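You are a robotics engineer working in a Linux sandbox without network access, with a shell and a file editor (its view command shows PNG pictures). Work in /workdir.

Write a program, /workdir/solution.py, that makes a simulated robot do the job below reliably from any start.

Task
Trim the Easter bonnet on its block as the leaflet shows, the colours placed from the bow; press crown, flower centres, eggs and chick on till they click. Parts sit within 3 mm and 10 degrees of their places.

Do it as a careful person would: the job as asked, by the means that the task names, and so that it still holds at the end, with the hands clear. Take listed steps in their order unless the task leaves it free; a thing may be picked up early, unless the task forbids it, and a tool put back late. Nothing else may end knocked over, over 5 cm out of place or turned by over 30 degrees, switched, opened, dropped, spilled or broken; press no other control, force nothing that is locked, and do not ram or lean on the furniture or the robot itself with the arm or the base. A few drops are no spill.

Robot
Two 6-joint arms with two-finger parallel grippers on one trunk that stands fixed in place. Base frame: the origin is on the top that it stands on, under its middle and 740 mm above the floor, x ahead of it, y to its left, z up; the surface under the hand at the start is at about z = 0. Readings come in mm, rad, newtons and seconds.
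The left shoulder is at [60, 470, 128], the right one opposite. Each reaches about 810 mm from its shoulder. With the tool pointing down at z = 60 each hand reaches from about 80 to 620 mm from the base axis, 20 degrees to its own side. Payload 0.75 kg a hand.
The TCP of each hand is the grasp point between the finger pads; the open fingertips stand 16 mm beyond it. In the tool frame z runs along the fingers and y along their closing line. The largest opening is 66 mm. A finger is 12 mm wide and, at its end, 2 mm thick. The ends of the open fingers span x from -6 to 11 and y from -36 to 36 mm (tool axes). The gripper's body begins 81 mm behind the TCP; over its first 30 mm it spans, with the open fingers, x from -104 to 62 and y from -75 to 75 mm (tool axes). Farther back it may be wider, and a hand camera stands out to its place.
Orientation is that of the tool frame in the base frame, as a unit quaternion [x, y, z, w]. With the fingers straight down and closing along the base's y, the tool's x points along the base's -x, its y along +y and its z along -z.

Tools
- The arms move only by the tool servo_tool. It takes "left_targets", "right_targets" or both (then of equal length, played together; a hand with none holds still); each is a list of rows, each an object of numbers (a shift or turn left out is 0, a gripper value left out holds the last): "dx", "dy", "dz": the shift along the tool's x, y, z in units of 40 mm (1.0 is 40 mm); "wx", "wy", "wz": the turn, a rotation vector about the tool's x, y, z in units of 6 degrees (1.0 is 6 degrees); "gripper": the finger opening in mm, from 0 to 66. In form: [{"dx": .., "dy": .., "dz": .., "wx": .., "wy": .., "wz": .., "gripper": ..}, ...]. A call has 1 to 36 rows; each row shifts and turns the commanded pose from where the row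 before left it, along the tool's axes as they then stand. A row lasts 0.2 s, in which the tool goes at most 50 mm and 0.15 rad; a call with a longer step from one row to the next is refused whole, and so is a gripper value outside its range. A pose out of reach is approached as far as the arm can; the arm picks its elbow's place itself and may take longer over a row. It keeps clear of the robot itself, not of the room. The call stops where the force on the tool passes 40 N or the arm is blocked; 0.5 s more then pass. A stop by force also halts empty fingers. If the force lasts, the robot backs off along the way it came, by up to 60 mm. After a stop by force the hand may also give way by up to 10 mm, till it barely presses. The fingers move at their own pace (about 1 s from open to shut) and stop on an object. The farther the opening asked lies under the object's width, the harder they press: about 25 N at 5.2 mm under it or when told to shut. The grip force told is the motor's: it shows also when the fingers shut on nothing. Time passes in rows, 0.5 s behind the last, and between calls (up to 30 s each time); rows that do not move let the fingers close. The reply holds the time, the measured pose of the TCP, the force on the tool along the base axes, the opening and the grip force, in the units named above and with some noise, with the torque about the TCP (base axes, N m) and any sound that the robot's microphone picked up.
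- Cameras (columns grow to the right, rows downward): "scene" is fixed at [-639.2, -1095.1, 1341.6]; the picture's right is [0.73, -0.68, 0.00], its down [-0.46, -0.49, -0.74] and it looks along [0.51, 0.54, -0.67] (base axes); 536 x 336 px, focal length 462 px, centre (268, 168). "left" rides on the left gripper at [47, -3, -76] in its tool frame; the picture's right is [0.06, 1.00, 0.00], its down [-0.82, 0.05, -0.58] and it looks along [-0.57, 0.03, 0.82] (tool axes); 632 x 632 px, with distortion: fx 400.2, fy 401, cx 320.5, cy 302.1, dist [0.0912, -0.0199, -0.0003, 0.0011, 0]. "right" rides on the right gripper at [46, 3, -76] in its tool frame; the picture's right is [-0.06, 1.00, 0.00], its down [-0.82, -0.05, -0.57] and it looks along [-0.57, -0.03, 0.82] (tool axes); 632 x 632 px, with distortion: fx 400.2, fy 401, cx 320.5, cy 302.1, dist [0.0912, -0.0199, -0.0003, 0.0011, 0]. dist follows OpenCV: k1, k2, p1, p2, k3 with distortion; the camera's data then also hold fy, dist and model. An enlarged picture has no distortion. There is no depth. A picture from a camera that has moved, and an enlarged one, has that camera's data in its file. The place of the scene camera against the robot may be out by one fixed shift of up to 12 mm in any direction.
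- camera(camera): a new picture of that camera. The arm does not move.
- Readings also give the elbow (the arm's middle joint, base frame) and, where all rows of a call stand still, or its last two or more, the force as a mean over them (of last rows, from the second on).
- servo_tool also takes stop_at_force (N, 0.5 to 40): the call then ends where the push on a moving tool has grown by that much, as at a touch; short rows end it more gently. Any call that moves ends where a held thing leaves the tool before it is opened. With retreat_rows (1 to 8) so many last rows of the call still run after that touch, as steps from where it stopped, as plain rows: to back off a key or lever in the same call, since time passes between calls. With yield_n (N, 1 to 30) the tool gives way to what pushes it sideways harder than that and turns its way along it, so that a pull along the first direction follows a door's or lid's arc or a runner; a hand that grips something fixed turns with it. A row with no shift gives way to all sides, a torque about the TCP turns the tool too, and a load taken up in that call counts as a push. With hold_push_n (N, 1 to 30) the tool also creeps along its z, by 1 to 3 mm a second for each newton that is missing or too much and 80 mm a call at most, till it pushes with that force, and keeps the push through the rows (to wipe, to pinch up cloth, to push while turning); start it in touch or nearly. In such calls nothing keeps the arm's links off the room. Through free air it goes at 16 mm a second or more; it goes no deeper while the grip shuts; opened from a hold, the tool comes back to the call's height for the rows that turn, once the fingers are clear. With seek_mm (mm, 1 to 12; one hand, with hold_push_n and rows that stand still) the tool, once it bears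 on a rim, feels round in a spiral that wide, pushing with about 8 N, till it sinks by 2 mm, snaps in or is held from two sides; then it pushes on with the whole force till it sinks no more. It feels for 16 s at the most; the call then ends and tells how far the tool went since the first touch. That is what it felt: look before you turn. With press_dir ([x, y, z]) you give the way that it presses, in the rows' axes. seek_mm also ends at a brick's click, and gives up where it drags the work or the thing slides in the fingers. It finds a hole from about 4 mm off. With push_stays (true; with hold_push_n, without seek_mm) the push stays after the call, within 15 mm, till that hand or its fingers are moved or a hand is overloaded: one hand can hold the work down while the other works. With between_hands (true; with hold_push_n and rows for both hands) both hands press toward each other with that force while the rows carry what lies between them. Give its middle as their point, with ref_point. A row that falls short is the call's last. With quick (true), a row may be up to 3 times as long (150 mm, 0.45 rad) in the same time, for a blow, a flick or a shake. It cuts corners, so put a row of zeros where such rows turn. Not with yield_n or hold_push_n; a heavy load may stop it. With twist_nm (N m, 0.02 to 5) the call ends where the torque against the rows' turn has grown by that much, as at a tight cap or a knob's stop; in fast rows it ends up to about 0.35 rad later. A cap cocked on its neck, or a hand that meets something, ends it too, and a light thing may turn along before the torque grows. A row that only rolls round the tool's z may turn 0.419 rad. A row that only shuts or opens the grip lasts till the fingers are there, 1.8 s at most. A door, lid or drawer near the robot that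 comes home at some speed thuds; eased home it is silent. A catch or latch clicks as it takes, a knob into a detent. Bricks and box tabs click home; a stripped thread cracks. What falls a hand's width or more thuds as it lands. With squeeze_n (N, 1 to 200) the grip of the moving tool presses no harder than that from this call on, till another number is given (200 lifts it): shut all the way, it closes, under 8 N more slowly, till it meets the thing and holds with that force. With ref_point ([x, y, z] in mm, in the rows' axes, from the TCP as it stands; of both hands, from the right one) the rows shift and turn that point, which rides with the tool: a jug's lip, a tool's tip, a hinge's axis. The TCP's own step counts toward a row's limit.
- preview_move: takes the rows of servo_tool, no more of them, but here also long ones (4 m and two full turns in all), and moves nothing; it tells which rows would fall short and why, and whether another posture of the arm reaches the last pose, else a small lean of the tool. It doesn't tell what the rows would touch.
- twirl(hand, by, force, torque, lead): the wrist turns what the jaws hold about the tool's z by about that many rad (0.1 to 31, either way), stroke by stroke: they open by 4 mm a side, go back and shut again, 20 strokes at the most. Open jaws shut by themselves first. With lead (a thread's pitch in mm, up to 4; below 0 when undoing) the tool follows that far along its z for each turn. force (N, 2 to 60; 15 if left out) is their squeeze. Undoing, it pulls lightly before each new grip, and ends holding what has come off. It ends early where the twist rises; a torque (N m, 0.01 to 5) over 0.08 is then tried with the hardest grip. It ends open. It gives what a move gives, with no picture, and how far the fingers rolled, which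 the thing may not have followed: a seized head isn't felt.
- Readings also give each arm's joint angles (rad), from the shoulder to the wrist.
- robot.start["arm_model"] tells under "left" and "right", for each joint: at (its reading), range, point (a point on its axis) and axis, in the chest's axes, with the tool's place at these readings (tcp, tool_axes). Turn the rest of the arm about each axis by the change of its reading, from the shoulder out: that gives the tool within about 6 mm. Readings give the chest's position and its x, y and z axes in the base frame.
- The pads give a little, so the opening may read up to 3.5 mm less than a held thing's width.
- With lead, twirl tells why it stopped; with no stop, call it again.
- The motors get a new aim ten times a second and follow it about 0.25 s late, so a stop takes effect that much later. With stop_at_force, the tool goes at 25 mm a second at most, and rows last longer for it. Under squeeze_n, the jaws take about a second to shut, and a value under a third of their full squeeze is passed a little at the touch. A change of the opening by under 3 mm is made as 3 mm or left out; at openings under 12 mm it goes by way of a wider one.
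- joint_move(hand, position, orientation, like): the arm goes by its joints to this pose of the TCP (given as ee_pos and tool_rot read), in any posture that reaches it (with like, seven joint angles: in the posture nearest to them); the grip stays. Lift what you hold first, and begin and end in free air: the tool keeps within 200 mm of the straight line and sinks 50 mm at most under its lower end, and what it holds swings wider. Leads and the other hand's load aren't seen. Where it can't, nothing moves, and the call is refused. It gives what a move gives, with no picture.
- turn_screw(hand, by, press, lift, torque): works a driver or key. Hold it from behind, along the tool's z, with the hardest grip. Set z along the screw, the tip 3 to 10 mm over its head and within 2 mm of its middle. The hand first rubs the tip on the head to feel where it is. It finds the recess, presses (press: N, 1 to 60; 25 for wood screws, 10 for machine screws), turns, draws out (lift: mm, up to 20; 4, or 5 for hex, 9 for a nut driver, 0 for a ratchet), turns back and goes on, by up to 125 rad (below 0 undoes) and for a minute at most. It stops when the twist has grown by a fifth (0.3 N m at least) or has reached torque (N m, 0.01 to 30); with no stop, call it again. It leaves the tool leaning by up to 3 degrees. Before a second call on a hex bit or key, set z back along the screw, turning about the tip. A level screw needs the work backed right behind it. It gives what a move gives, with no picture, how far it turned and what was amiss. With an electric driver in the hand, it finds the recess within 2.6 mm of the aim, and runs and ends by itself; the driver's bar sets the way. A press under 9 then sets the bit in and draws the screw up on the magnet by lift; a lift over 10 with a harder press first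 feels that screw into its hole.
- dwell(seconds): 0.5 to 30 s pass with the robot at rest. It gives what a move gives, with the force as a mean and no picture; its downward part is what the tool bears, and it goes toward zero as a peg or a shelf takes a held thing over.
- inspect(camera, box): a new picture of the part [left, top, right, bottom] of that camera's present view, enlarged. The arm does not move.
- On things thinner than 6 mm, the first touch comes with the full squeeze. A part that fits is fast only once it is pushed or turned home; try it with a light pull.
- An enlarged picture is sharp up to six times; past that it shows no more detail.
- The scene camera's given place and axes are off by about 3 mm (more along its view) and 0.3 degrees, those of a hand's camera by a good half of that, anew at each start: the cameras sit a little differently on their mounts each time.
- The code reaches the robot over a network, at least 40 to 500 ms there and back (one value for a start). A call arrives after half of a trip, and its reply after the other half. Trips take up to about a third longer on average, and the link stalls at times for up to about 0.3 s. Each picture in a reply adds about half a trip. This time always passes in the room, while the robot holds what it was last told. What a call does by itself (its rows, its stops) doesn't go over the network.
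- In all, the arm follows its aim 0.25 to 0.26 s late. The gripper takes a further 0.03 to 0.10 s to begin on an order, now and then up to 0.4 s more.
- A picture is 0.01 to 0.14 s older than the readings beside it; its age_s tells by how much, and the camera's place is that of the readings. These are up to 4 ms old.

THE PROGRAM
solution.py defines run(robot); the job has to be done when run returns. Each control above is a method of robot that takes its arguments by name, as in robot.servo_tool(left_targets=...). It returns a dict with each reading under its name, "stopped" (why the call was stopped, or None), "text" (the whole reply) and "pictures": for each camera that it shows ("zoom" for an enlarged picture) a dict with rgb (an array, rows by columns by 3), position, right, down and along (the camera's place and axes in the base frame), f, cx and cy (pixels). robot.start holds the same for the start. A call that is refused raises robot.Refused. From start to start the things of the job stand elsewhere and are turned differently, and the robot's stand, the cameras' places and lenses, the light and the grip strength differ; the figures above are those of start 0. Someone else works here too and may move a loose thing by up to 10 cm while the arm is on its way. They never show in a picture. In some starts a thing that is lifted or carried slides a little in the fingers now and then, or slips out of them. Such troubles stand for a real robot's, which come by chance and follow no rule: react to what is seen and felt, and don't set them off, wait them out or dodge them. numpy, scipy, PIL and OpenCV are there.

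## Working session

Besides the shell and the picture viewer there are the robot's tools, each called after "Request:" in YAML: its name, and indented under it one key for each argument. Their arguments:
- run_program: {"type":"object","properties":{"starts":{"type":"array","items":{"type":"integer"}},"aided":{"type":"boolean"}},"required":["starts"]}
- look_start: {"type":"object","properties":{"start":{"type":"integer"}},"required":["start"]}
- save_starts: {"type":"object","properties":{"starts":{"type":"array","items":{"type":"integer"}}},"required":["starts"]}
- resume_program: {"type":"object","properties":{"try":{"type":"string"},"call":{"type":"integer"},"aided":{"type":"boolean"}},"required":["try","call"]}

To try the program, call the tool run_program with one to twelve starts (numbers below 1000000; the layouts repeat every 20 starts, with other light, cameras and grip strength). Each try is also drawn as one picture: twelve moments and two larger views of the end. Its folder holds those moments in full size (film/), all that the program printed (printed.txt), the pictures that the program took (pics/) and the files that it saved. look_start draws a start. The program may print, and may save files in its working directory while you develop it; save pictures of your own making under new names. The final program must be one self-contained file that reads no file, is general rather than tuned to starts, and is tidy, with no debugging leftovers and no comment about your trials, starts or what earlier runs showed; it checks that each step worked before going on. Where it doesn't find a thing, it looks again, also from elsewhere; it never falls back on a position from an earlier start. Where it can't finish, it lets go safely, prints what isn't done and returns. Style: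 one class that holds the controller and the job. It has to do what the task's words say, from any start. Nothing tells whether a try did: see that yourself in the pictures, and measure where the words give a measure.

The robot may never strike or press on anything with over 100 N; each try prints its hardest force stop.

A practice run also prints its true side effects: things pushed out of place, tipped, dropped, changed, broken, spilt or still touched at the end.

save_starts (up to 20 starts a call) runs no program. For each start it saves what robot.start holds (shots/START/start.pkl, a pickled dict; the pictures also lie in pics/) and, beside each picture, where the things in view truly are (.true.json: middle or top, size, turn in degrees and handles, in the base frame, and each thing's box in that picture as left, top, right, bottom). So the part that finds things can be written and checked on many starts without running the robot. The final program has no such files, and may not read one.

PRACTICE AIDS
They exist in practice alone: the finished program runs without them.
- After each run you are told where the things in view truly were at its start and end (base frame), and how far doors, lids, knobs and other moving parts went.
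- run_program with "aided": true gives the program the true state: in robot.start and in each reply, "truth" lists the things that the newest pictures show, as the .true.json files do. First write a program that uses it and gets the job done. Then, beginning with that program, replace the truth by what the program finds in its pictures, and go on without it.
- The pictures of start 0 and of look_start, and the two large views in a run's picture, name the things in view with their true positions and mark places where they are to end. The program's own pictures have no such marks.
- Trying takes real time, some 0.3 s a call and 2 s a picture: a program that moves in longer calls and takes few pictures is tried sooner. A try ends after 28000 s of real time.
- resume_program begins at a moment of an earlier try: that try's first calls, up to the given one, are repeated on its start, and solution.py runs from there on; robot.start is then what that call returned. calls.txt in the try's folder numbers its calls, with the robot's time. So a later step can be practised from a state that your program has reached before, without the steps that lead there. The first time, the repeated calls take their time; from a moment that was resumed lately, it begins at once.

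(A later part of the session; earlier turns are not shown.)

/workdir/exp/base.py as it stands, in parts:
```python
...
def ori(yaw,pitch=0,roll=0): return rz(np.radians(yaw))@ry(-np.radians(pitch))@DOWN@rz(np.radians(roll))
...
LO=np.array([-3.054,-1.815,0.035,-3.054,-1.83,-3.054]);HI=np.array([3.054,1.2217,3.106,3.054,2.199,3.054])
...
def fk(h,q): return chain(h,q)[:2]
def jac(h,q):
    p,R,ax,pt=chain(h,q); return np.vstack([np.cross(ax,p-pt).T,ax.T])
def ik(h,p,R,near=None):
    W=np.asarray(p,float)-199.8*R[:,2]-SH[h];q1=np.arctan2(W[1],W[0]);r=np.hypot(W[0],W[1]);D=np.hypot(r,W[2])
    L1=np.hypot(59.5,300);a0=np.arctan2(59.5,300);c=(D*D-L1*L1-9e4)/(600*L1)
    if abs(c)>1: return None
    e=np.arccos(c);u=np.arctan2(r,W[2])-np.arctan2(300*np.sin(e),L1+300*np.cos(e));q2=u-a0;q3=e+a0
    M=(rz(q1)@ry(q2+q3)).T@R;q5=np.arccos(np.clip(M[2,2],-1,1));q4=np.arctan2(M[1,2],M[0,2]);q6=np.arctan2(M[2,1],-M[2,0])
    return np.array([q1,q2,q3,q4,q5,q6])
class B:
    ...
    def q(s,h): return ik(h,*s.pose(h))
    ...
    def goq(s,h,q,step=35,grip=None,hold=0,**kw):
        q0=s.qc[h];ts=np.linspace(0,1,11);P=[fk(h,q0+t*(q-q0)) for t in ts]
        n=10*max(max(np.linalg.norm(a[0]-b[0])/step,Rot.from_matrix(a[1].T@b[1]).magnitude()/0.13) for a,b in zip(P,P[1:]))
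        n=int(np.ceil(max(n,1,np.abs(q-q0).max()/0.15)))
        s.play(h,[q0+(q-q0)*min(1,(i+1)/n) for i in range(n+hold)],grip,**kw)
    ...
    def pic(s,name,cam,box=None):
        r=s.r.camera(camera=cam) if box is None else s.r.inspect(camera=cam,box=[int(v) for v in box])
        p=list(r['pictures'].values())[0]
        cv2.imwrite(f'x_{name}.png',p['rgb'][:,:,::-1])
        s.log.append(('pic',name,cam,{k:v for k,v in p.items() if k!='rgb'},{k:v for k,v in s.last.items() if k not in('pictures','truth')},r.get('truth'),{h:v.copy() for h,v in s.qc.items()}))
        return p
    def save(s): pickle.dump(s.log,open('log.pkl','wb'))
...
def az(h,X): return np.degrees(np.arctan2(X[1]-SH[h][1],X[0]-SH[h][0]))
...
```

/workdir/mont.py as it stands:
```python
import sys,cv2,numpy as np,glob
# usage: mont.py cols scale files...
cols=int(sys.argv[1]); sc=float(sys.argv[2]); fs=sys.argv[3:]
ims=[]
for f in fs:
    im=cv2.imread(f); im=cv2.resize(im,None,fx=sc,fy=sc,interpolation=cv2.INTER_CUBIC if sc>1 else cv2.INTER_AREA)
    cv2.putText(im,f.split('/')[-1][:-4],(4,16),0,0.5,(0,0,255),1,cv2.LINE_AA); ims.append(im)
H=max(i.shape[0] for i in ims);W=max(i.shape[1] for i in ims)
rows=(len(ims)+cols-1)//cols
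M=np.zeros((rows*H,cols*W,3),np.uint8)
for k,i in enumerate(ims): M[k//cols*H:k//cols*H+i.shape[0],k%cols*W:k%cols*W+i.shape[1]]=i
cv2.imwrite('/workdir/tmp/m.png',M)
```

```bash
cd /workdir; cat > tmp/a.py <<'E'
import sys; sys.path.insert(0,'exp')
from base import *
np.set_printoptions(precision=1,suppress=True,linewidth=220)
for run in ['007_start1','007_start13']:
    L=pickle.load(open(f'runs/{run}/log.pkl','rb'))[1:]
    q0=L[0][2]
    G=L[1:121]
    for j in range(6):
        c=[];m=[];tau=[]
        for g in G[j*20:j*20+20]:
            r=g[3];q=ik('right',r['right_ee_pos'],Rot.from_quat(r['right_tool_rot']).as_matrix())
            c.append((g[2]-q0)[j]*1e3);m.append((q-q0)[j]*1e3)
            J=jac('right',q);tau.append((J[:3].T@r['right_force']/1e3+J[3:].T@r['right_ft_torque'])[j])
        c,m,tau=map(np.array,(c,m,tau))
        if j==0: print('cmd',c)
        print(j,'e  ',c-m, 'kp,off',np.polyfit((c-m)/1e3,tau,1).round(2).tolist())
E
python3 tmp/a.py
```

```text
cmd [  8.  16.  24.  32.  40.  32.  24.  16.   8.   0.  -8. -16. -24. -32. -40. -32. -24. -16.  -8.   0.]
0 e   [ 9.   6.4  5.2  7.   5.9 -2.5 -9.6 -5.2 -6.8 -4.4 -6.3 -4.1 -5.  -7.9 -4.   3.8  8.5  3.6  3.6  2.8] kp,off [-29.03, -0.03]
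1 e   [  1.2  -2.2   3.4   1.4   2.8  -5.9 -14.6 -21.  -18.9 -21.3 -22.  -24.  -24.1 -23.6 -23.8 -17.1  -6.9  -3.4  -0.1   3.5] kp,off [-34.01, -0.12]
2 e   [10.7 10.6 13.5 12.3  9.4 -2.6 -6.3 -5.2 -2.6 -5.9  0.3 -4.9 -2.7 -3.2 -5.   4.7 11.8  9.5 12.7  9.1] kp,off [-186.47, 1.23]
3 e   [ 9.6 12.7 10.2  8.1 16.2  8.2  3.8  2.5  6.5  1.1  9.   0.7  4.6  3.9  7.9 16.1 10.7  4.6 10.8  5.7] kp,off [-8.59, 0.03]
4 e   [  5.    4.3  -3.3  -6.2   1.8  -5.9  -3.1 -12.2  -6.3  -1.1  -9.5  -8.6  -6.3 -12.4  -8.4  -7.3  -4.6   0.9  -4.6   3.9] kp,off [-99.58, -0.25]
5 e   [  2.6   4.8   7.2   2.4   6.7  -1.2  -5.8 -13.   -6.8 -14.8  -8.2  -9.8 -13.7 -10.3 -15.2  -7.2   0.1   8.2   3.5   3.2] kp,off [-7.38, -0.02]
cmd [  8.  16.  24.  32.  40.  32.  24.  16.   8.   0.  -8. -16. -24. -32. -40. -32. -24. -16.  -8.   0.]
0 e   [  3.9   1.7   0.9  -0.7   1.   -6.7  -7.6  -8.5 -12.  -10.6 -10.6 -10.   -7.1  -4.9  -7.6   1.   -0.3   0.6   1.8   1.6] kp,off [-28.98, -0.07]
1 e   [  1.7   5.4   4.1   1.6   2.   -5.4 -13.4 -18.8 -18.  -22.3 -16.9 -16.3 -15.4 -17.1 -16.   -8.   -0.1   5.9   6.9   7.4] kp,off [-35.6, -0.04]
2 e   [  1.2  -1.1   3.8   1.6   7.2  -0.5  -6.7  -7.2  -2.4 -10.6  -6.8 -11.3  -2.5  -4.8  -5.7   2.2   9.8   7.5   7.6  12. ] kp,off [-190.92, 0.56]
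3 e   [12.4 17.8 12.4 19.6 18.2 11.  11.5 12.1  6.5 15.2 10.7 15.4  7.5 11.8 17.4 20.7 14.5 17.3 17.3 19.5] kp,off [-8.88, 0.06]
4 e   [  3.6  -5.5   6.3   3.2  -4.5  -2.2 -10.3  -7.8  -6.3  -6.7  -4.2  -7.   -8.3  -5.   -1.3   3.3   4.3  -4.2   0.2   4.9] kp,off [-75.84, -0.07]
5 e   [  2.9   9.4   8.6   4.7   4.1  -2.3  -8.6  -4.5  -8.1 -16.1 -11.3 -19.2  -6.2 -15.  -12.5  -0.9  -0.7  -0.8   7.2   4.8] kp,off [-7.73, -0.04]
```

```bash
cd /workdir; cat > tmp/a.py <<'E'
import sys; sys.path.insert(0,'exp')
from base import *
np.set_printoptions(precision=1,suppress=True,linewidth=220)
for run in ['007_start1']:
    L=pickle.load(open(f'runs/{run}/log.pkl','rb'))[1:]
    q0=L[0][2]
    G=L[1:121]
    for g in G[:12]+G[20:34]+G[80:88]:
        r=g[3];q=ik('right',r['right_ee_pos'],Rot.from_quat(r['right_tool_rot']).as_matrix())
        J=jac('right',q);tau=(J[:3].T@r['right_force']/1e3+J[3:].T@r['right_ft_torque'])
        print(r['time_s'],(g[2]-q0)*1e3,(q-q0)*1e3,(np.array(r['right_joint angles'])[[0,1,3,4,5,6]]-q0)*1e3,tau*10,r['left_ee_pos'])
E
python3 tmp/a.py
```

```text
3.1 [8. 0. 0. 0. 0. 0.] [-1.  -0.6 -6.4 -5.7 11.2  2.7] [-0.9 -1.1 -4.7 -6.3  9.   2.9] [-2.1 -3.9  7.8 -0.9  6.7  0.5] [394.6, 470.4, 201.8]
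3.9 [16.  0.  0.  0.  0.  0.] [ 9.6  0.5 -5.2 -4.4 10.   3.9] [10.1  0.9 -4.7 -4.3  9.   2.9] [-0.4 -5.   2.3 -0.3  3.9  0.3] [394.6, 470.4, 201.8]
4.6 [24.  0.  0.  0.  0.  0.] [18.8  0.4 -5.3 -7.3 10.9  2.2] [20.1  0.9 -4.7 -8.3  9.   2.9] [-1.3 -3.3  7.  -0.4  6.2 -0.4] [394.6, 470.4, 201.8]
5.4 [32.  0.  0.  0.  0.  0.] [25.   0.4 -4.2 -6.2  9.   1.7] [25.1  0.9 -4.7 -6.3  9.  -0.1] [-3.5 -1.9 10.1 -1.6  8.3  0.2] [394.6, 470.4, 201.8]
6.1 [40.  0.  0.  0.  0.  0.] [34.1 -0.1 -2.6 -5.8  7.   3.5] [34.1  0.9 -4.7 -4.3  9.   0.9] [-1.7  0.3 13.8 -0.9  9.2 -0.5] [394.6, 470.4, 201.7]
6.9 [32.  0.  0.  0.  0.  0.] [34.5  2.6 -4.9 -6.6  9.3  2.3] [34.1  1.9 -4.7 -4.3  9.  -0.1] [ 2.  -3.2  6.4  1.   6.3  0.7] [394.6, 470.4, 201.7]
7.6 [24.  0.  0.  0.  0.  0.] [ 33.6   2.8  -5.1 -10.8   9.3  -0. ] [34.1  1.9 -4.7 -9.3  9.  -2.1] [ 2.4 -1.7 -3.1  0.8 -1.3 -0.3] [394.6, 470.4, 201.7]
8.4 [16.  0.  0.  0.  0.  0.] [21.2  3.2 -5.2 -9.3  9.   0.6] [20.1  3.9 -4.7 -8.3  9.  -0.1] [ 2.6 -7.5  1.1  0.7  3.4 -0.2] [394.5, 470.4, 201.7]
9.1 [8. 0. 0. 0. 0. 0.] [14.8  3.  -4.3 -8.5  8.3  1.2] [13.1  3.9 -4.7 -6.3  9.  -0.1] [ 0.9 -5.2  1.3 -0.2  2.7 -0.7] [394.5, 470.5, 201.7]
9.9 [0. 0. 0. 0. 0. 0.] [ 4.4  3.1 -4.4 -4.7  7.4 -3. ] [ 4.1  3.9 -5.7 -4.3  9.  -4.1] [ 0.6 -6.1  2.1  0.5  3.5  0.6] [394.5, 470.5, 201.7]
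10.6 [-8.  0.  0.  0.  0.  0.] [-1.7  2.5 -1.  -8.   1.8 -0.1] [-2.9  3.9 -2.7 -6.3  4.  -0.1] [ 0.6 -3.4 -4.9 -0.  -2.4 -0.2] [394.5, 470.5, 201.7]
11.4 [-16.   0.   0.   0.   0.   0.] [-11.9   4.5  -4.   -5.2   4.7  -3.9] [-10.9   3.9  -2.7  -4.3   4.   -4.1] [ 1.7 -5.9 -7.5  0.8 -3.5 -0.3] [394.5, 470.5, 201.7]
18.1 [0. 8. 0. 0. 0. 0.] [-3.   6.8 -0.3 -3.9  6.   5.6] [-2.9  7.9  1.3 -6.3  6.   4.9] [ 1.3 -3.3  9.   0.5  8.   0.5] [394.5, 470.5, 201.6]
18.9 [ 0. 16.  0.  0.  0.  0.] [-2.7 18.2 -1.  -1.7  7.9  1.6] [-2.9 17.9  1.3 -3.3  7.   0.9] [-2.7  3.5 17.  -0.9 10.   0.5] [394.5, 470.5, 201.6]
19.6 [ 0. 24.  0.  0.  0.  0.] [-2.4 20.6  1.5 -7.5  1.1  2.7] [-2.9 20.9 -0.7 -8.3  4.   2.9] [ 1.3 -3.4  6.5  0.4  6.8 -0.6] [394.5, 470.5, 201.6]
20.4 [ 0. 32.  0.  0.  0.  0.] [-1.7 30.6 -0.9 -9.6  3.5  3.2] [-2.9 29.9 -0.7 -8.3  4.   2.9] [-2.2 -1.6  4.4 -1.7  4.4 -0.5] [394.5, 470.5, 201.6]
21.1 [ 0. 40.  0.  0.  0.  0.] [-1.8 37.2  0.5 -8.6  1.8  2.8] [-2.9 36.9 -0.7 -9.3  4.   2.9] [-0.8 -3.   4.1 -1.1  4.2 -0.3] [394.5, 470.5, 201.6]
21.9 [ 0. 32.  0.  0.  0.  0.] [-2.1 37.9 -1.1 -8.7 11.8  3.5] [-2.9 38.9 -2.7 -9.3 14.   2.9] [ 3.7  9.6 26.2  0.8 14.3 -0.3] [394.5, 470.5, 201.6]
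22.6 [ 0. 24.  0.  0.  0.  0.] [ -1.4  38.6  -2.7 -12.   11.6   7. ] [ -2.9  38.9  -2.7 -11.3  11.    4.9] [ 0.3  7.7  9.9 -0.1  3.  -0.7] [394.5, 470.6, 201.6]
23.3 [ 0. 16.  0.  0.  0.  0.] [ -1.4  37.   -1.2 -11.7   7.1   4.2] [-2.9 38.9 -2.7 -9.3  9.   4.9] [-1.   6.7 -5.7 -0.2 -6.5  0.6] [394.5, 470.6, 201.6]
24.1 [0. 8. 0. 0. 0. 0.] [-2.5 26.9 -0.4 -9.5  2.2  4.2] [-2.9 27.9 -2.7 -9.3  6.   2.9] [ -0.    4.4 -13.4  -1.1 -11.   -1. ] [394.5, 470.6, 201.6]
24.8 [0. 0. 0. 0. 0. 0.] [-2.6 21.3 -0.8 -9.5  8.1  4.1] [-2.9 22.9 -2.7 -9.3 11.   2.9] [-2.1 10.1 -4.8 -1.3 -7.2 -0.7] [394.5, 470.6, 201.6]
25.6 [ 0. -8.  0.  0.  0.  0.] [ -1.9  14.   -2.4 -10.5   6.2   4.1] [-2.9 13.9 -2.7 -9.3  6.   2.9] [ -0.6   2.8 -11.   -0.8  -8.7  -0.2] [394.5, 470.6, 201.6]
26.3 [  0. -16.   0.   0.   0.   0.] [ -1.7   8.   -1.8 -10.5   7.2   4.3] [-2.9  8.9 -2.7 -9.3  9.   2.9] [ 1.4  9.1 -3.6  0.5 -7.  -0.6] [394.5, 470.6, 201.6]
27.1 [  0. -24.   0.   0.   0.   0.] [-2.7  0.1 -3.1 -8.1  6.4  1.6] [-2.9  0.9 -2.7 -9.3  6.   2.9] [-3.6  7.  -7.9 -2.  -7.9 -0.8] [394.5, 470.6, 201.6]
27.8 [  0. -32.   0.   0.   0.   0.] [-2.1 -8.4 -3.6 -7.   3.6  1. ] [-2.9 -8.1 -2.7 -8.3  2.   0.9] [ -3.8   1.7 -13.5  -1.5  -9.8   0.6] [394.5, 470.6, 201.6]
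63.4 [0. 0. 0. 0. 8. 0.] [ 0.2  5.8 -2.6 -5.4  3.   6.4] [-0.9  5.9 -2.7 -4.3  4.   2.9] [  1.7  -3.5 -12.9   0.4  -8.4   0.2] [394.5, 470.7, 201.6]
64.2 [ 0.  0.  0.  0. 16.  0.] [ 0.2  5.3 -1.8 -9.8 11.7  4.2] [-0.9  5.9 -2.7 -9.3 14.   2.9] [-1.  -5.1 -7.6 -0.4 -3.7 -0.1] [394.5, 470.7, 201.6]
64.9 [ 0.  0.  0.  0. 24.  0.] [-0.4  6.9 -4.6 -7.2 27.3  5.5] [-0.9  5.9 -2.7 -8.3 27.   2.9] [-2.9 -1.8  1.3 -1.4  1.1 -0. ] [394.5, 470.7, 201.6]
65.7 [ 0.  0.  0.  0. 32.  0.] [ 0.5  4.8 -1.8 -8.2 38.2  5. ] [-0.9  5.9 -2.7 -6.3 41.   2.9] [ 4.3  5.2 20.3  1.6 11.9 -0.1] [394.5, 470.7, 201.6]
66.4 [ 0.  0.  0.  0. 40.  0.] [ 0.5  4.8 -1.8 -8.2 38.2  5. ] [-0.9  5.9 -2.7 -6.3 41.   2.9] [ 5.4 -0.9 -1.8  1.7 -0.4 -0. ] [394.5, 470.7, 201.6]
67.2 [ 0.  0.  0.  0. 32.  0.] [ 0.5  4.9 -1.6 -8.2 37.9  5. ] [-0.9  5.9 -2.7 -6.3 41.   2.9] [-0.9 -2.3  5.6 -0.8  5.4 -0. ] [394.5, 470.7, 201.6]
67.9 [ 0.  0.  0.  0. 24.  0.] [ 0.3  5.7 -2.3 -9.3 27.1  6.9] [-0.9  5.9 -2.7 -8.3 30.   2.9] [ 3.7  1.6 -5.1  1.6 -3.6 -0.2] [394.5, 470.7, 201.6]
68.7 [ 0.  0.  0.  0. 16.  0.] [ 0.2  7.3 -5.  -9.  28.2  4.9] [-0.9  7.9 -4.7 -8.3 28.   2.9] [-3.2  7.1 23.4 -1.1 12.9  0. ] [394.5, 470.7, 201.6]
```

```bash
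cd /workdir; cat > tmp/a.py <<'E'
import sys; sys.path.insert(0,'exp')
from base import *
np.set_printoptions(precision=1,suppress=True,linewidth=220)
for run in ['007_start1']:
    L=pickle.load(open(f'runs/{run}/log.pkl','rb'))[1:]
    q0=L[0][2]
    G=L[1:121]
    for g in G[:8]+G[60:72]+G[100:115]:
        r=g[3];R=Rot.from_quat(r['right_tool_rot']).as_matrix();q=ik('right',r['right_ee_pos'],R)
        p,Rc=fk('right',g[2])
        print(r['time_s'],(g[2]-q0)*1e3,(q-q0)*1e3,r['right_ee_pos']-p,Rot.from_matrix(R@Rc.T).as_rotvec()*1e3,r['right_force'],r['right_ft_torque'],r['right_elbow'])
E
python3 tmp/a.py
```

```text
3.1 [8. 0. 0. 0. 0. 0.] [-1.  -0.6 -6.4 -5.7 11.2  2.7] [ 3.8 -3.5  1.9] [ -6.3  -1.4 -10.6] [-2.1, -3.4, 0.3] [0.04, -0.08, -0.06] [125.0, -381.1, 412.7]
3.9 [16.  0.  0.  0.  0.  0.] [ 9.6  0.5 -5.2 -4.4 10.   3.9] [ 2.7 -2.7  1.1] [-6.2  0.3 -9.4] [-1.3, -1.8, 0.9] [-0.03, -0.03, -0.04] [125.0, -379.9, 412.9]
4.6 [24.  0.  0.  0.  0.  0.] [18.8  0.4 -5.3 -7.3 10.9  2.2] [ 2.6 -2.8  1.1] [-8.7 -2.  -6.1] [-1.7, -3.1, 0.3] [0.06, 0.01, 0.05] [124.1, -380.0, 413.0]
5.4 [32.  0.  0.  0.  0.  0.] [25.   0.4 -4.2 -6.2  9.   1.7] [ 3.2 -3.   0.8] [-7.5 -1.7 -7.6] [-1.8, -3.8, 0.1] [-0.05, -0.01, -0.03] [123.0, -379.0, 412.9]
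6.1 [40.  0.  0.  0.  0.  0.] [34.1 -0.1 -2.6 -5.8  7.   3.5] [ 2.7 -2.7  0.6] [-6.2 -1.6 -8.3] [-2.4, -4.4, -0.7] [0.07, -0.03, 0.06] [123.0, -377.8, 412.9]
6.9 [32.  0.  0.  0.  0.  0.] [34.5  2.6 -4.9 -6.6  9.3  2.3] [-0.2 -0.4 -0. ] [-9.1 -0.9  1.3] [-2.3, -2.3, 0.5] [-0.05, 0.0, -0.08] [123.0, -377.8, 412.9]
7.6 [24.  0.  0.  0.  0.  0.] [ 33.6   2.8  -5.1 -10.8   9.3  -0. ] [-2.2  1.  -0. ] [-11.8  -4.8  11.4] [0.0, 0.8, 0.5] [-0.02, 0.02, 0.03] [123.0, -377.8, 412.9]
8.4 [16.  0.  0.  0.  0.  0.] [21.2  3.2 -5.2 -9.3  9.   0.6] [-0.7  0.1 -0.1] [-10.8  -3.4   6.1] [-1.9, -1.8, 1.2] [0.07, -0.07, 0.02] [124.0, -379.1, 413.0]
48.4 [0. 0. 0. 8. 0. 0.] [-0.3  4.3 -8.2 -1.6  3.8  6.6] [2.4 0.  0.7] [-4.5 -6.3 -5.1] [0.2, 0.7, 1.8] [-0.01, -0.04, -0.01] [126.0, -380.1, 412.9]
49.1 [ 0.  0.  0. 16.  0.  0.] [-0.5  3.6 -6.9  3.3  3.2  5. ] [ 2.7 -0.5  0.6] [-6.6 -9.  -3.2] [0.3, 0.2, 1.6] [-0.02, -0.01, 0.06] [126.0, -380.1, 412.9]
49.9 [ 0.  0.  0. 24.  0.  0.] [-0.4  4.5 -8.  13.8  5.1  3.9] [ 2.3 -0.3  0.4] [-6.7 -6.3 -2.3] [-1.7, -1.1, 0.4] [0.03, -0.1, 0.05] [126.0, -380.1, 412.9]
50.6 [ 0.  0.  0. 32.  0.  0.] [-0.7  4.3 -7.6 23.9  6.7  5.1] [ 1.9 -0.5  0.3] [-6.8 -3.2 -4.1] [-1.0, -0.6, 0.2] [0.06, -0.06, 0.03] [126.0, -380.1, 412.9]
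51.4 [ 0.  0.  0. 40.  0.  0.] [-0.3  3.9 -7.1 23.8  6.5  5.5] [ 2.8 -1.3  0.2] [-11.5  -9.6  -2.7] [-1.3, -3.3, -0.4] [0.07, -0.09, 0.06] [126.0, -380.1, 412.9]
52.2 [ 0.  0.  0. 32.  0.  0.] [-0.3  4.  -6.8 23.8  6.2  5.5] [ 1.7 -0.5  0.2] [-6.8 -3.2 -4.1] [-0.5, 0.2, 0.6] [0.02, -0.07, -0.03] [126.0, -380.1, 412.9]
52.9 [ 0.  0.  0. 24.  0.  0.] [-0.5  5.3 -8.7 20.2  8.7  4.7] [1.1 0.  0.1] [-5.8  1.1 -4.1] [-0.6, -0.4, 0.6] [-0.04, 0.06, 0.04] [126.0, -380.1, 412.9]
53.7 [ 0.  0.  0. 16.  0.  0.] [ 0.   6.  -8.9 13.5  9.1  5.3] [ 0.7  0.3 -0.1] [-5.8  2.9 -4.5] [0.2, -0.2, 1.2] [0.0, 0.02, 0.02] [126.0, -380.1, 412.9]
54.4 [0. 0. 0. 8. 0. 0.] [-0.1  5.9 -9.1  1.5  8.5  4.2] [ 1.5 -0.1 -0. ] [-7.5 -1.1 -3. ] [1.0, -0.3, 0.8] [-0.02, 0.11, -0.1] [126.0, -380.1, 412.9]
55.1 [0. 0. 0. 0. 0. 0.] [ 0.3  5.6 -8.5 -1.1  7.2  2.6] [ 0.6  0.7 -0. ] [-3.7  2.2 -2. ] [-0.8, -0.7, 1.4] [-0.02, 0.07, -0.06] [126.0, -380.1, 412.9]
55.9 [ 0.  0.  0. -8.  0.  0.] [  0.2   6.4  -9.  -17.    7.7   2.7] [ 1.8 -0.1 -0.2] [-9.  -3.6 -0.9] [-0.5, -1.8, 1.0] [-0.04, 0.07, 0.06] [126.0, -380.1, 412.9]
56.6 [  0.   0.   0. -16.   0.   0.] [ -1.    6.5  -8.7 -16.7   7.4   1.3] [ 1.1  0.4 -0.3] [-4.3  2.7 -2.3] [-0.3, -2.1, 0.9] [0.0, 0.04, -0.02] [126.0, -380.1, 412.9]
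78.5 [0. 0. 0. 0. 0. 8.] [ 0.1  7.4 -4.1 -5.2 -1.8  5.4] [ 1.7  0.8 -1.9] [-4.6 -3.8  3.5] [-1.1, 1.3, 0.9] [-0.01, -0.07, 0.0] [126.9, -378.9, 412.1]
79.2 [ 0.  0.  0.  0.  0. 16.] [-1.2  6.7 -2.8 -4.9 -0.6 11.2] [ 1.8 -0.  -2.1] [-6.3 -2.9  4.2] [0.1, 0.3, 0.1] [0.1, -0.08, 0.06] [126.9, -378.9, 412.1]
80.0 [ 0.  0.  0.  0.  0. 24.] [-0.7  7.  -3.2 -6.6  2.3 16.8] [ 1.6 -0.4 -2.2] [-9.8 -3.2  7.4] [0.6, -0.5, 0.5] [0.07, -0.1, 0.07] [126.9, -378.9, 412.1]
80.7 [ 0.  0.  0.  0.  0. 32.] [-1.   7.8 -4.2 -5.5  3.3 29.6] [ 1.6 -0.3 -2.3] [-9.1 -0.8  2.2] [2.0, 2.1, 1.2] [-0.11, 0.04, 0.07] [126.9, -378.9, 412.1]
81.5 [ 0.  0.  0.  0.  0. 40.] [-0.2  6.4 -2.  -6.1  7.  33.3] [ 0.6 -1.2 -2.6] [-13.7   0.6   7.3] [-2.3, -3.3, -1.5] [0.02, -0.07, 0.07] [126.9, -378.9, 412.1]
82.2 [ 0.  0.  0.  0.  0. 32.] [-0.6  7.7 -3.8 -6.9  5.8 33.2] [ 1.3 -0.8 -2.5] [-11.7   0.5  -0.6] [0.9, -0.3, -0.2] [-0.08, 0.11, 0.01] [126.9, -378.9, 412.1]
83.0 [ 0.  0.  0.  0.  0. 24.] [ 0.   7.1 -2.8 -8.5  1.8 29.8] [ 1.6 -0.4 -2.4] [-9.  -1.9 -4.1] [0.1, 0.3, 1.2] [-0.04, 0.13, -0.07] [126.9, -378.9, 412.1]
83.7 [ 0.  0.  0.  0.  0. 16.] [  0.2   7.1  -3.  -11.2   5.8  29. ] [ 1.5 -1.2 -2.5] [-12.5  -0.4 -10.4] [-1.3, -1.5, -1.3] [0.1, 0.02, -0.09] [126.9, -378.9, 412.1]
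84.5 [0. 0. 0. 0. 0. 8.] [ -0.2   7.6  -3.8 -10.2   4.2  14.8] [ 1.8 -0.8 -2.4] [-11.4  -1.9  -5. ] [0.4, 1.5, 0.4] [-0.09, 0.04, -0.08] [126.9, -378.9, 412.1]
85.2 [0. 0. 0. 0. 0. 0.] [ -0.2   7.7  -3.5 -10.2   3.9  14.8] [ 1.8 -0.8 -2.5] [-10.2  -0.3 -12.7] [1.2, 0.4, 1.0] [-0.08, 0.06, -0.03] [126.9, -378.9, 412.1]
86.0 [ 0.  0.  0.  0.  0. -8.] [ -0.3   7.4  -2.9 -10.1  -0.3   0.2] [ 2.2 -0.3 -2.4] [-8.1 -3.8 -6.5] [2.6, 4.5, 1.9] [-0.1, 0.07, -0.06] [126.9, -378.9, 412.1]
86.7 [  0.   0.   0.   0.   0. -16.] [ 0.1  7.5 -3.  -8.4  6.1 -6.2] [ 1.1 -1.  -2.7] [-12.    1.6  -7.9] [-2.2, -1.9, -1.0] [0.12, -0.03, -0.1] [126.9, -378.9, 412.1]
87.5 [  0.   0.   0.   0.   0. -24.] [  0.2   8.1  -4.   -9.8   7.4 -10.3] [ 1.3 -1.1 -2.7] [-12.9   1.8 -11.4] [0.2, 0.1, 0.2] [-0.07, 0.11, -0.05] [126.9, -378.9, 412.1]
88.2 [  0.   0.   0.   0.   0. -32.] [  0.3   8.6  -4.8 -10.2   8.5 -21.7] [ 1.3 -1.1 -2.7] [-14.3   1.3  -7.9] [0.9, 0.4, 1.4] [-0.11, 0.04, -0.05] [126.9, -378.9, 412.1]
89.0 [  0.   0.   0.   0.   0. -40.] [  0.1   7.3  -3.   -9.7   3.4 -24.8] [ 1.6 -0.7 -2.5] [ -9.6   0.  -12.9] [-0.3, 1.4, 1.3] [-0.1, 0.11, -0.05] [126.9, -378.9, 412.1]
```

```bash
cd /workdir; cat > exp/e5.py <<'E'
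def run(robot):
    b=B(robot); h='left'
    T={t['name']:t for t in robot.start['truth']}
    X=np.array(T['bonnet brim']['centre']);X[2]=3
    a=az(h,X); rng=np.random.default_rng(1); n=0
    b.verbose=False
    while n<22:
        yaw=a+rng.uniform(-50,50);pitch=rng.uniform(-35,30);roll=rng.uniform(-70,70);dist=rng.uniform(230,330)
        R=ori(yaw,pitch,roll); cam=np.array([47.,0,-76]); d=np.array([-0.29,0,0.957])
        p=X-R@(cam+d*dist); q=ik(h,p,R)
        if q is None or (q<LO+.1).any() or (q>HI-.1).any() or q[4]<0.4 or q[2]<0.5 or p[2]<130 or p[0]>450 or p[1]>500 or abs(q[3])>1.3 or p[0]<170: continue
        b.goq(h,q,hold=1); b.pic(f'v{n:02d}',h); n+=1
    b.save()
E
cat exp/base.py exp/e5.py > solution.py
```

```text
(no output)
```

Request:
run_program:
  starts: [1,13,5,15]
  aided: true

```text
start 1: the program ran to its end; ended at 52 s after 44 calls; force stops 0; side effects: none; picture: runs/008_start1/film.png
truly, at the start (base frame, mm): wooden hat block middle [333.0, 22.0, 34.0], turned -109.0 degrees; bonnet brim middle [273.0, 273.0, 13.0], turned 158.0 degrees; lilac hatband middle [484.0, 201.0, 7.0], turned 101.0 degrees; yarn nest middle [496.0, 314.0, 7.0], turned 171.0 degrees; felt leaf ring middle [232.0, -133.0, 6.0], turned -94.0 degrees; large pink flower middle [404.0, -320.0, 9.0], turned -6.0 degrees; small purple flower middle [444.0, -392.0, 9.0], turned 35.0 degrees; felt leaf ring middle [215.0, -341.0, 6.0], turned -99.0 degrees; large lilac flower middle [292.0, -342.0, 9.0], turned 165.0 degrees; small white flower middle [154.0, -62.0, 9.0], turned -121.0 degrees; felt leaf ring middle [141.0, -223.0, 6.0], turned 149.0 degrees; large purple flower middle [307.0, -158.0, 9.0], turned -5.0 degrees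; small pink flower middle [283.0, -244.0, 9.0], turned -179.0 degrees; bonnet crown middle [480.0, 63.0, 26.0], turned -98.0 degrees; felt chick middle [480.0, 393.0, 12.0], turned 7.0 degrees; flower centre middle [419.0, 244.0, 8.0], turned -168.0 degrees
truly, at the end (base frame, mm): wooden hat block middle [333.0, 22.0, 34.0], turned -109.0 degrees; bonnet brim middle [273.0, 273.0, 13.0], turned 158.0 degrees; lilac hatband middle [484.0, 201.0, 7.0], turned 101.0 degrees; felt leaf ring middle [232.0, -133.0, 6.0], turned -94.0 degrees; large pink flower middle [404.0, -320.0, 9.0], turned -6.0 degrees; small purple flower middle [444.0, -392.0, 9.0], turned 35.0 degrees; felt leaf ring middle [215.0, -341.0, 6.0], turned -99.0 degrees; large lilac flower middle [292.0, -342.0, 9.0], turned 165.0 degrees; small white flower middle [154.0, -62.0, 9.0], turned -121.0 degrees; felt leaf ring middle [141.0, -223.0, 6.0], turned 149.0 degrees; large purple flower middle [307.0, -158.0, 9.0], turned -5.0 degrees; small pink flower middle [283.0, -244.0, 9.0], turned -179.0 degrees; bonnet crown middle [480.0, 63.0, 26.0], turned -98.0 degrees; flower centre middle [419.0, 244.0, 8.0], turned -168.0 degrees; blue felt egg middle [357.0, -219.0, 12.0], turned 133.0 degrees; flower centre middle [354.0, -265.0, 8.0], turned -40.0 degrees
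STOP stopped in row 10 (left hand): the arm was blocked (upper arm on something outside); the commanded pose is now the measured one
STOP stopped in row 6 (left hand): the arm was blocked (upper arm on something outside); the commanded pose is now the measured one
STOP stopped in row 9 (left hand): the arm was blocked (upper arm on something outside); the commanded pose is now the measured one

start 13: the program ran to its end; ended at 60 s after 44 calls; force stops 0; side effects: none; picture: runs/008_start13/film.png
truly, at the start (base frame, mm): wooden hat block middle [301.0, 47.0, 34.0], turned -85.0 degrees; bonnet brim middle [241.0, 282.0, 13.0], turned -115.0 degrees; lilac hatband middle [488.0, 205.0, 7.0], turned -81.0 degrees; yarn nest middle [419.0, 309.0, 7.0], turned -63.0 degrees; felt leaf ring middle [343.0, -140.0, 6.0], turned -82.0 degrees; large pink flower middle [118.0, -146.0, 9.0], turned 91.0 degrees; small purple flower middle [424.0, -250.0, 9.0], turned -141.0 degrees; felt leaf ring middle [245.0, -209.0, 6.0], turned -68.0 degrees; large lilac flower middle [349.0, -281.0, 9.0], turned -67.0 degrees; small white flower middle [130.0, -44.0, 9.0], turned -16.0 degrees; felt leaf ring middle [141.0, -304.0, 6.0], turned -47.0 degrees; large purple flower middle [132.0, 42.0, 9.0], turned 38.0 degrees; small pink flower middle [423.0, -179.0, 9.0], turned -34.0 degrees; bonnet crown middle [430.0, 111.0, 26.0], turned -91.0 degrees; felt chick middle [447.0, 389.0, 12.0], turned 75.0 degrees; flower centre middle [504.0, 52.0, 8.0], turned 119.0 degrees
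truly, at the end (base frame, mm): wooden hat block middle [301.0, 47.0, 34.0], turned -85.0 degrees; bonnet brim middle [241.0, 282.0, 13.0], turned -115.0 degrees; lilac hatband middle [488.0, 205.0, 7.0], turned -81.0 degrees; yarn nest middle [419.0, 309.0, 7.0], turned -63.0 degrees; felt leaf ring middle [343.0, -140.0, 6.0], turned -82.0 degrees; large pink flower middle [118.0, -146.0, 9.0], turned 91.0 degrees; small purple flower middle [424.0, -250.0, 9.0], turned -141.0 degrees; felt leaf ring middle [245.0, -209.0, 6.0], turned -68.0 degrees; large lilac flower middle [349.0, -281.0, 9.0], turned -67.0 degrees; small white flower middle [130.0, -44.0, 9.0], turned -16.0 degrees; felt leaf ring middle [141.0, -304.0, 6.0], turned -47.0 degrees; large purple flower middle [132.0, 42.0, 9.0], turned 38.0 degrees; small pink flower middle [423.0, -179.0, 9.0], turned -34.0 degrees; bonnet crown middle [430.0, 111.0, 26.0], turned -91.0 degrees; felt chick middle [447.0, 389.0, 12.0], turned 75.0 degrees; flower centre middle [504.0, 52.0, 8.0], turned 119.0 degrees
STOP stopped in row 7 (left hand): the arm was blocked (upper arm on something outside); the commanded pose is now the measured one

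start 5: the program ran to its end; ended at 57 s after 44 calls; force stops 0; side effects: none; picture: runs/008_start5/film.png
truly, at the start (base frame, mm): wooden hat block middle [326.0, 137.0, 34.0], turned -91.0 degrees; bonnet brim middle [318.0, 331.0, 13.0], turned -89.0 degrees; lilac hatband middle [499.0, 308.0, 7.0], turned -87.0 degrees; yarn nest middle [477.0, 383.0, 7.0], turned -7.0 degrees; felt leaf ring middle [247.0, -21.0, 6.0], turned -92.0 degrees; large pink flower middle [190.0, -278.0, 9.0], turned 78.0 degrees; small purple flower middle [327.0, -263.0, 9.0], turned 88.0 degrees; felt leaf ring middle [115.0, -38.0, 6.0], turned -55.0 degrees; large lilac flower middle [111.0, 87.0, 9.0], turned -179.0 degrees; small white flower middle [340.0, -163.0, 9.0], turned 163.0 degrees; felt leaf ring middle [253.0, -178.0, 6.0], turned -56.0 degrees; large purple flower middle [356.0, 3.0, 9.0], turned 4.0 degrees; small pink flower middle [357.0, -65.0, 9.0], turned 16.0 degrees; bonnet crown middle [474.0, 211.0, 26.0], turned -78.0 degrees; felt chick middle [339.0, 482.0, 12.0], turned 99.0 degrees; flower centre middle [419.0, -187.0, 8.0], turned -96.0 degrees
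truly, at the end (base frame, mm): wooden hat block middle [326.0, 137.0, 34.0], turned -91.0 degrees; bonnet brim middle [318.0, 331.0, 13.0], turned -89.0 degrees; lilac hatband middle [499.0, 308.0, 7.0], turned -87.0 degrees; yarn nest middle [477.0, 383.0, 7.0], turned -7.0 degrees; felt leaf ring middle [247.0, -21.0, 6.0], turned -92.0 degrees; large pink flower middle [190.0, -278.0, 9.0], turned 78.0 degrees; small purple flower middle [327.0, -263.0, 9.0], turned 88.0 degrees; felt leaf ring middle [115.0, -38.0, 6.0], turned -55.0 degrees; large lilac flower middle [111.0, 87.0, 9.0], turned -179.0 degrees; small white flower middle [340.0, -163.0, 9.0], turned 163.0 degrees; felt leaf ring middle [253.0, -178.0, 6.0], turned -56.0 degrees; large purple flower middle [356.0, 3.0, 9.0], turned 4.0 degrees; small pink flower middle [357.0, -65.0, 9.0], turned 16.0 degrees; bonnet crown middle [474.0, 211.0, 26.0], turned -78.0 degrees; felt chick middle [339.0, 482.0, 12.0], turned 99.0 degrees; flower centre middle [419.0, -187.0, 8.0], turned -96.0 degrees

start 15: the program ran to its end; ended at 62 s after 44 calls; force stops 0; side effects: none; picture: runs/008_start15/film.png
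truly, at the start (base frame, mm): wooden hat block middle [354.0, 43.0, 34.0], turned -93.0 degrees; bonnet brim middle [233.0, 258.0, 13.0], turned 179.0 degrees; lilac hatband middle [486.0, 251.0, 7.0], turned -79.0 degrees; yarn nest middle [357.0, 412.0, 7.0], turned -81.0 degrees; felt leaf ring middle [194.0, -32.0, 6.0], turned -117.0 degrees; large pink flower middle [343.0, -235.0, 9.0], turned -94.0 degrees; small purple flower middle [353.0, -80.0, 9.0], turned -126.0 degrees; felt leaf ring middle [245.0, -201.0, 6.0], turned -88.0 degrees; large lilac flower middle [374.0, -350.0, 9.0], turned 98.0 degrees; small white flower middle [121.0, -29.0, 9.0], turned -165.0 degrees; felt leaf ring middle [92.0, -198.0, 6.0], turned -179.0 degrees; large purple flower middle [422.0, -193.0, 9.0], turned 125.0 degrees; small pink flower middle [466.0, -374.0, 9.0], turned -147.0 degrees; bonnet crown middle [491.0, 93.0, 26.0], turned 16.0 degrees; felt chick middle [391.0, 297.0, 12.0], turned 167.0 degrees; flower centre middle [416.0, -119.0, 8.0], turned 32.0 degrees
truly, at the end (base frame, mm): wooden hat block middle [354.0, 43.0, 34.0], turned -93.0 degrees; bonnet brim middle [233.0, 258.0, 13.0], turned 179.0 degrees; lilac hatband middle [486.0, 251.0, 7.0], turned -79.0 degrees; yarn nest middle [357.0, 412.0, 7.0], turned -81.0 degrees; felt leaf ring middle [194.0, -32.0, 6.0], turned -117.0 degrees; large pink flower middle [343.0, -235.0, 9.0], turned -94.0 degrees; small purple flower middle [353.0, -80.0, 9.0], turned -126.0 degrees; felt leaf ring middle [245.0, -201.0, 6.0], turned -88.0 degrees; large lilac flower middle [374.0, -350.0, 9.0], turned 98.0 degrees; small white flower middle [121.0, -29.0, 9.0], turned -165.0 degrees; felt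 leaf ring middle [92.0, -198.0, 6.0], turned -179.0 degrees; large purple flower middle [422.0, -193.0, 9.0], turned 125.0 degrees; small pink flower middle [466.0, -374.0, 9.0], turned -147.0 degrees; bonnet crown middle [491.0, 93.0, 26.0], turned 16.0 degrees; felt chick middle [391.0, 297.0, 12.0], turned 167.0 degrees; flower centre middle [416.0, -119.0, 8.0], turned 32.0 degrees
```

```bash
cd /workdir; ls -lt --time-style=full-iso runs/*/log.pkl | head -4; python3 mont.py 6 0.45 runs/008_start1/x_*.png
```

```text
-rw-r--r-- 1 agent agent 118024 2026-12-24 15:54:54.031413103 +0000 runs/008_start15/log.pkl
-rw-r--r-- 1 agent agent 117926 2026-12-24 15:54:53.799413113 +0000 runs/008_start5/log.pkl
-rw-r--r-- 1 agent agent 122357 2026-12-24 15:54:53.125024402 +0000 runs/008_start1/log.pkl
-rw-r--r-- 1 agent agent 120866 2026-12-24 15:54:50.773209671 +0000 runs/008_start13/log.pkl
```

View /workdir/tmp/m.png

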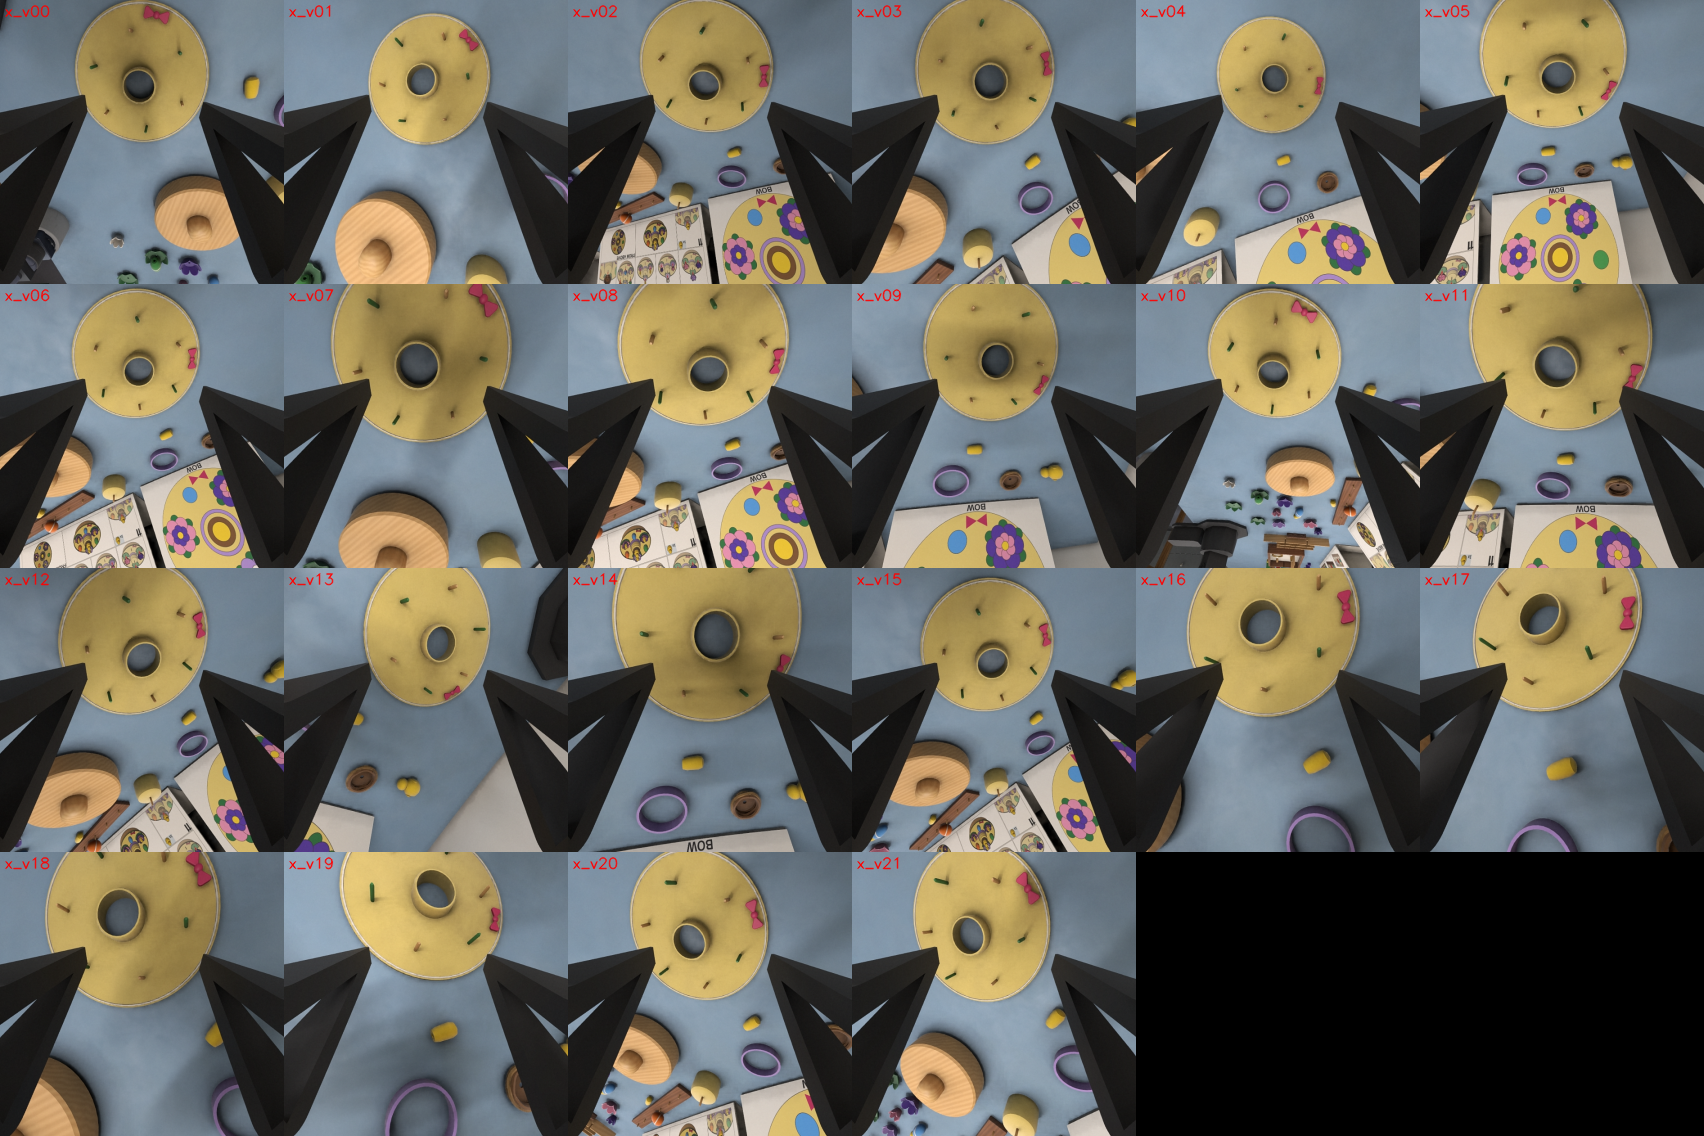

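```bash
cd /workdir; python3 -c "
import cv2
a=cv2.imread('runs/008_start1/x_v17.png')[0:330,100:450]
b=cv2.imread('runs/008_start1/x_v14.png')[0:330,140:490]
import numpy as np
cv2.imwrite('tmp/m.png',cv2.resize(np.hstack([a,b]),None,fx=2.4,fy=2.4,interpolation=cv2.INTER_CUBIC))
"; python3 - <<'E'
import sys; sys.path.insert(0,'/workdir/exp')
from base import *
for run in ['008_start1','008_start13']:
    L=pickle.load(open(f'/workdir/runs/{run}/log.pkl','rb'))
    for g in L:
        if g[0]=='go' and g[3]['stopped']: print(g[3]['left_elbow'],g[3]['left_joint angles'],g[3]['left_force'])
E
```

```text
[-12.9, 520.0, 421.0] [0.6, -0.489, 0.0, 2.189, 0.101, 1.333, -0.091] [-1.1, 1.0, -3.7]
[22.9, 520.9, 426.9] [0.944, -0.401, 0.0, 2.08, -0.112, 1.445, 0.278] [-0.3, 0.6, -1.0]
[28.1, 520.8, 428.0] [1.007, -0.394, 0.0, 2.149, -0.182, 1.391, 0.122] [-2.0, 2.4, -3.2]
[-14.0, 572.0, 407.1] [0.941, -0.62, 0.0, 2.384, -0.122, 1.218, -0.091] [-1.5, -0.2, -3.0]
```

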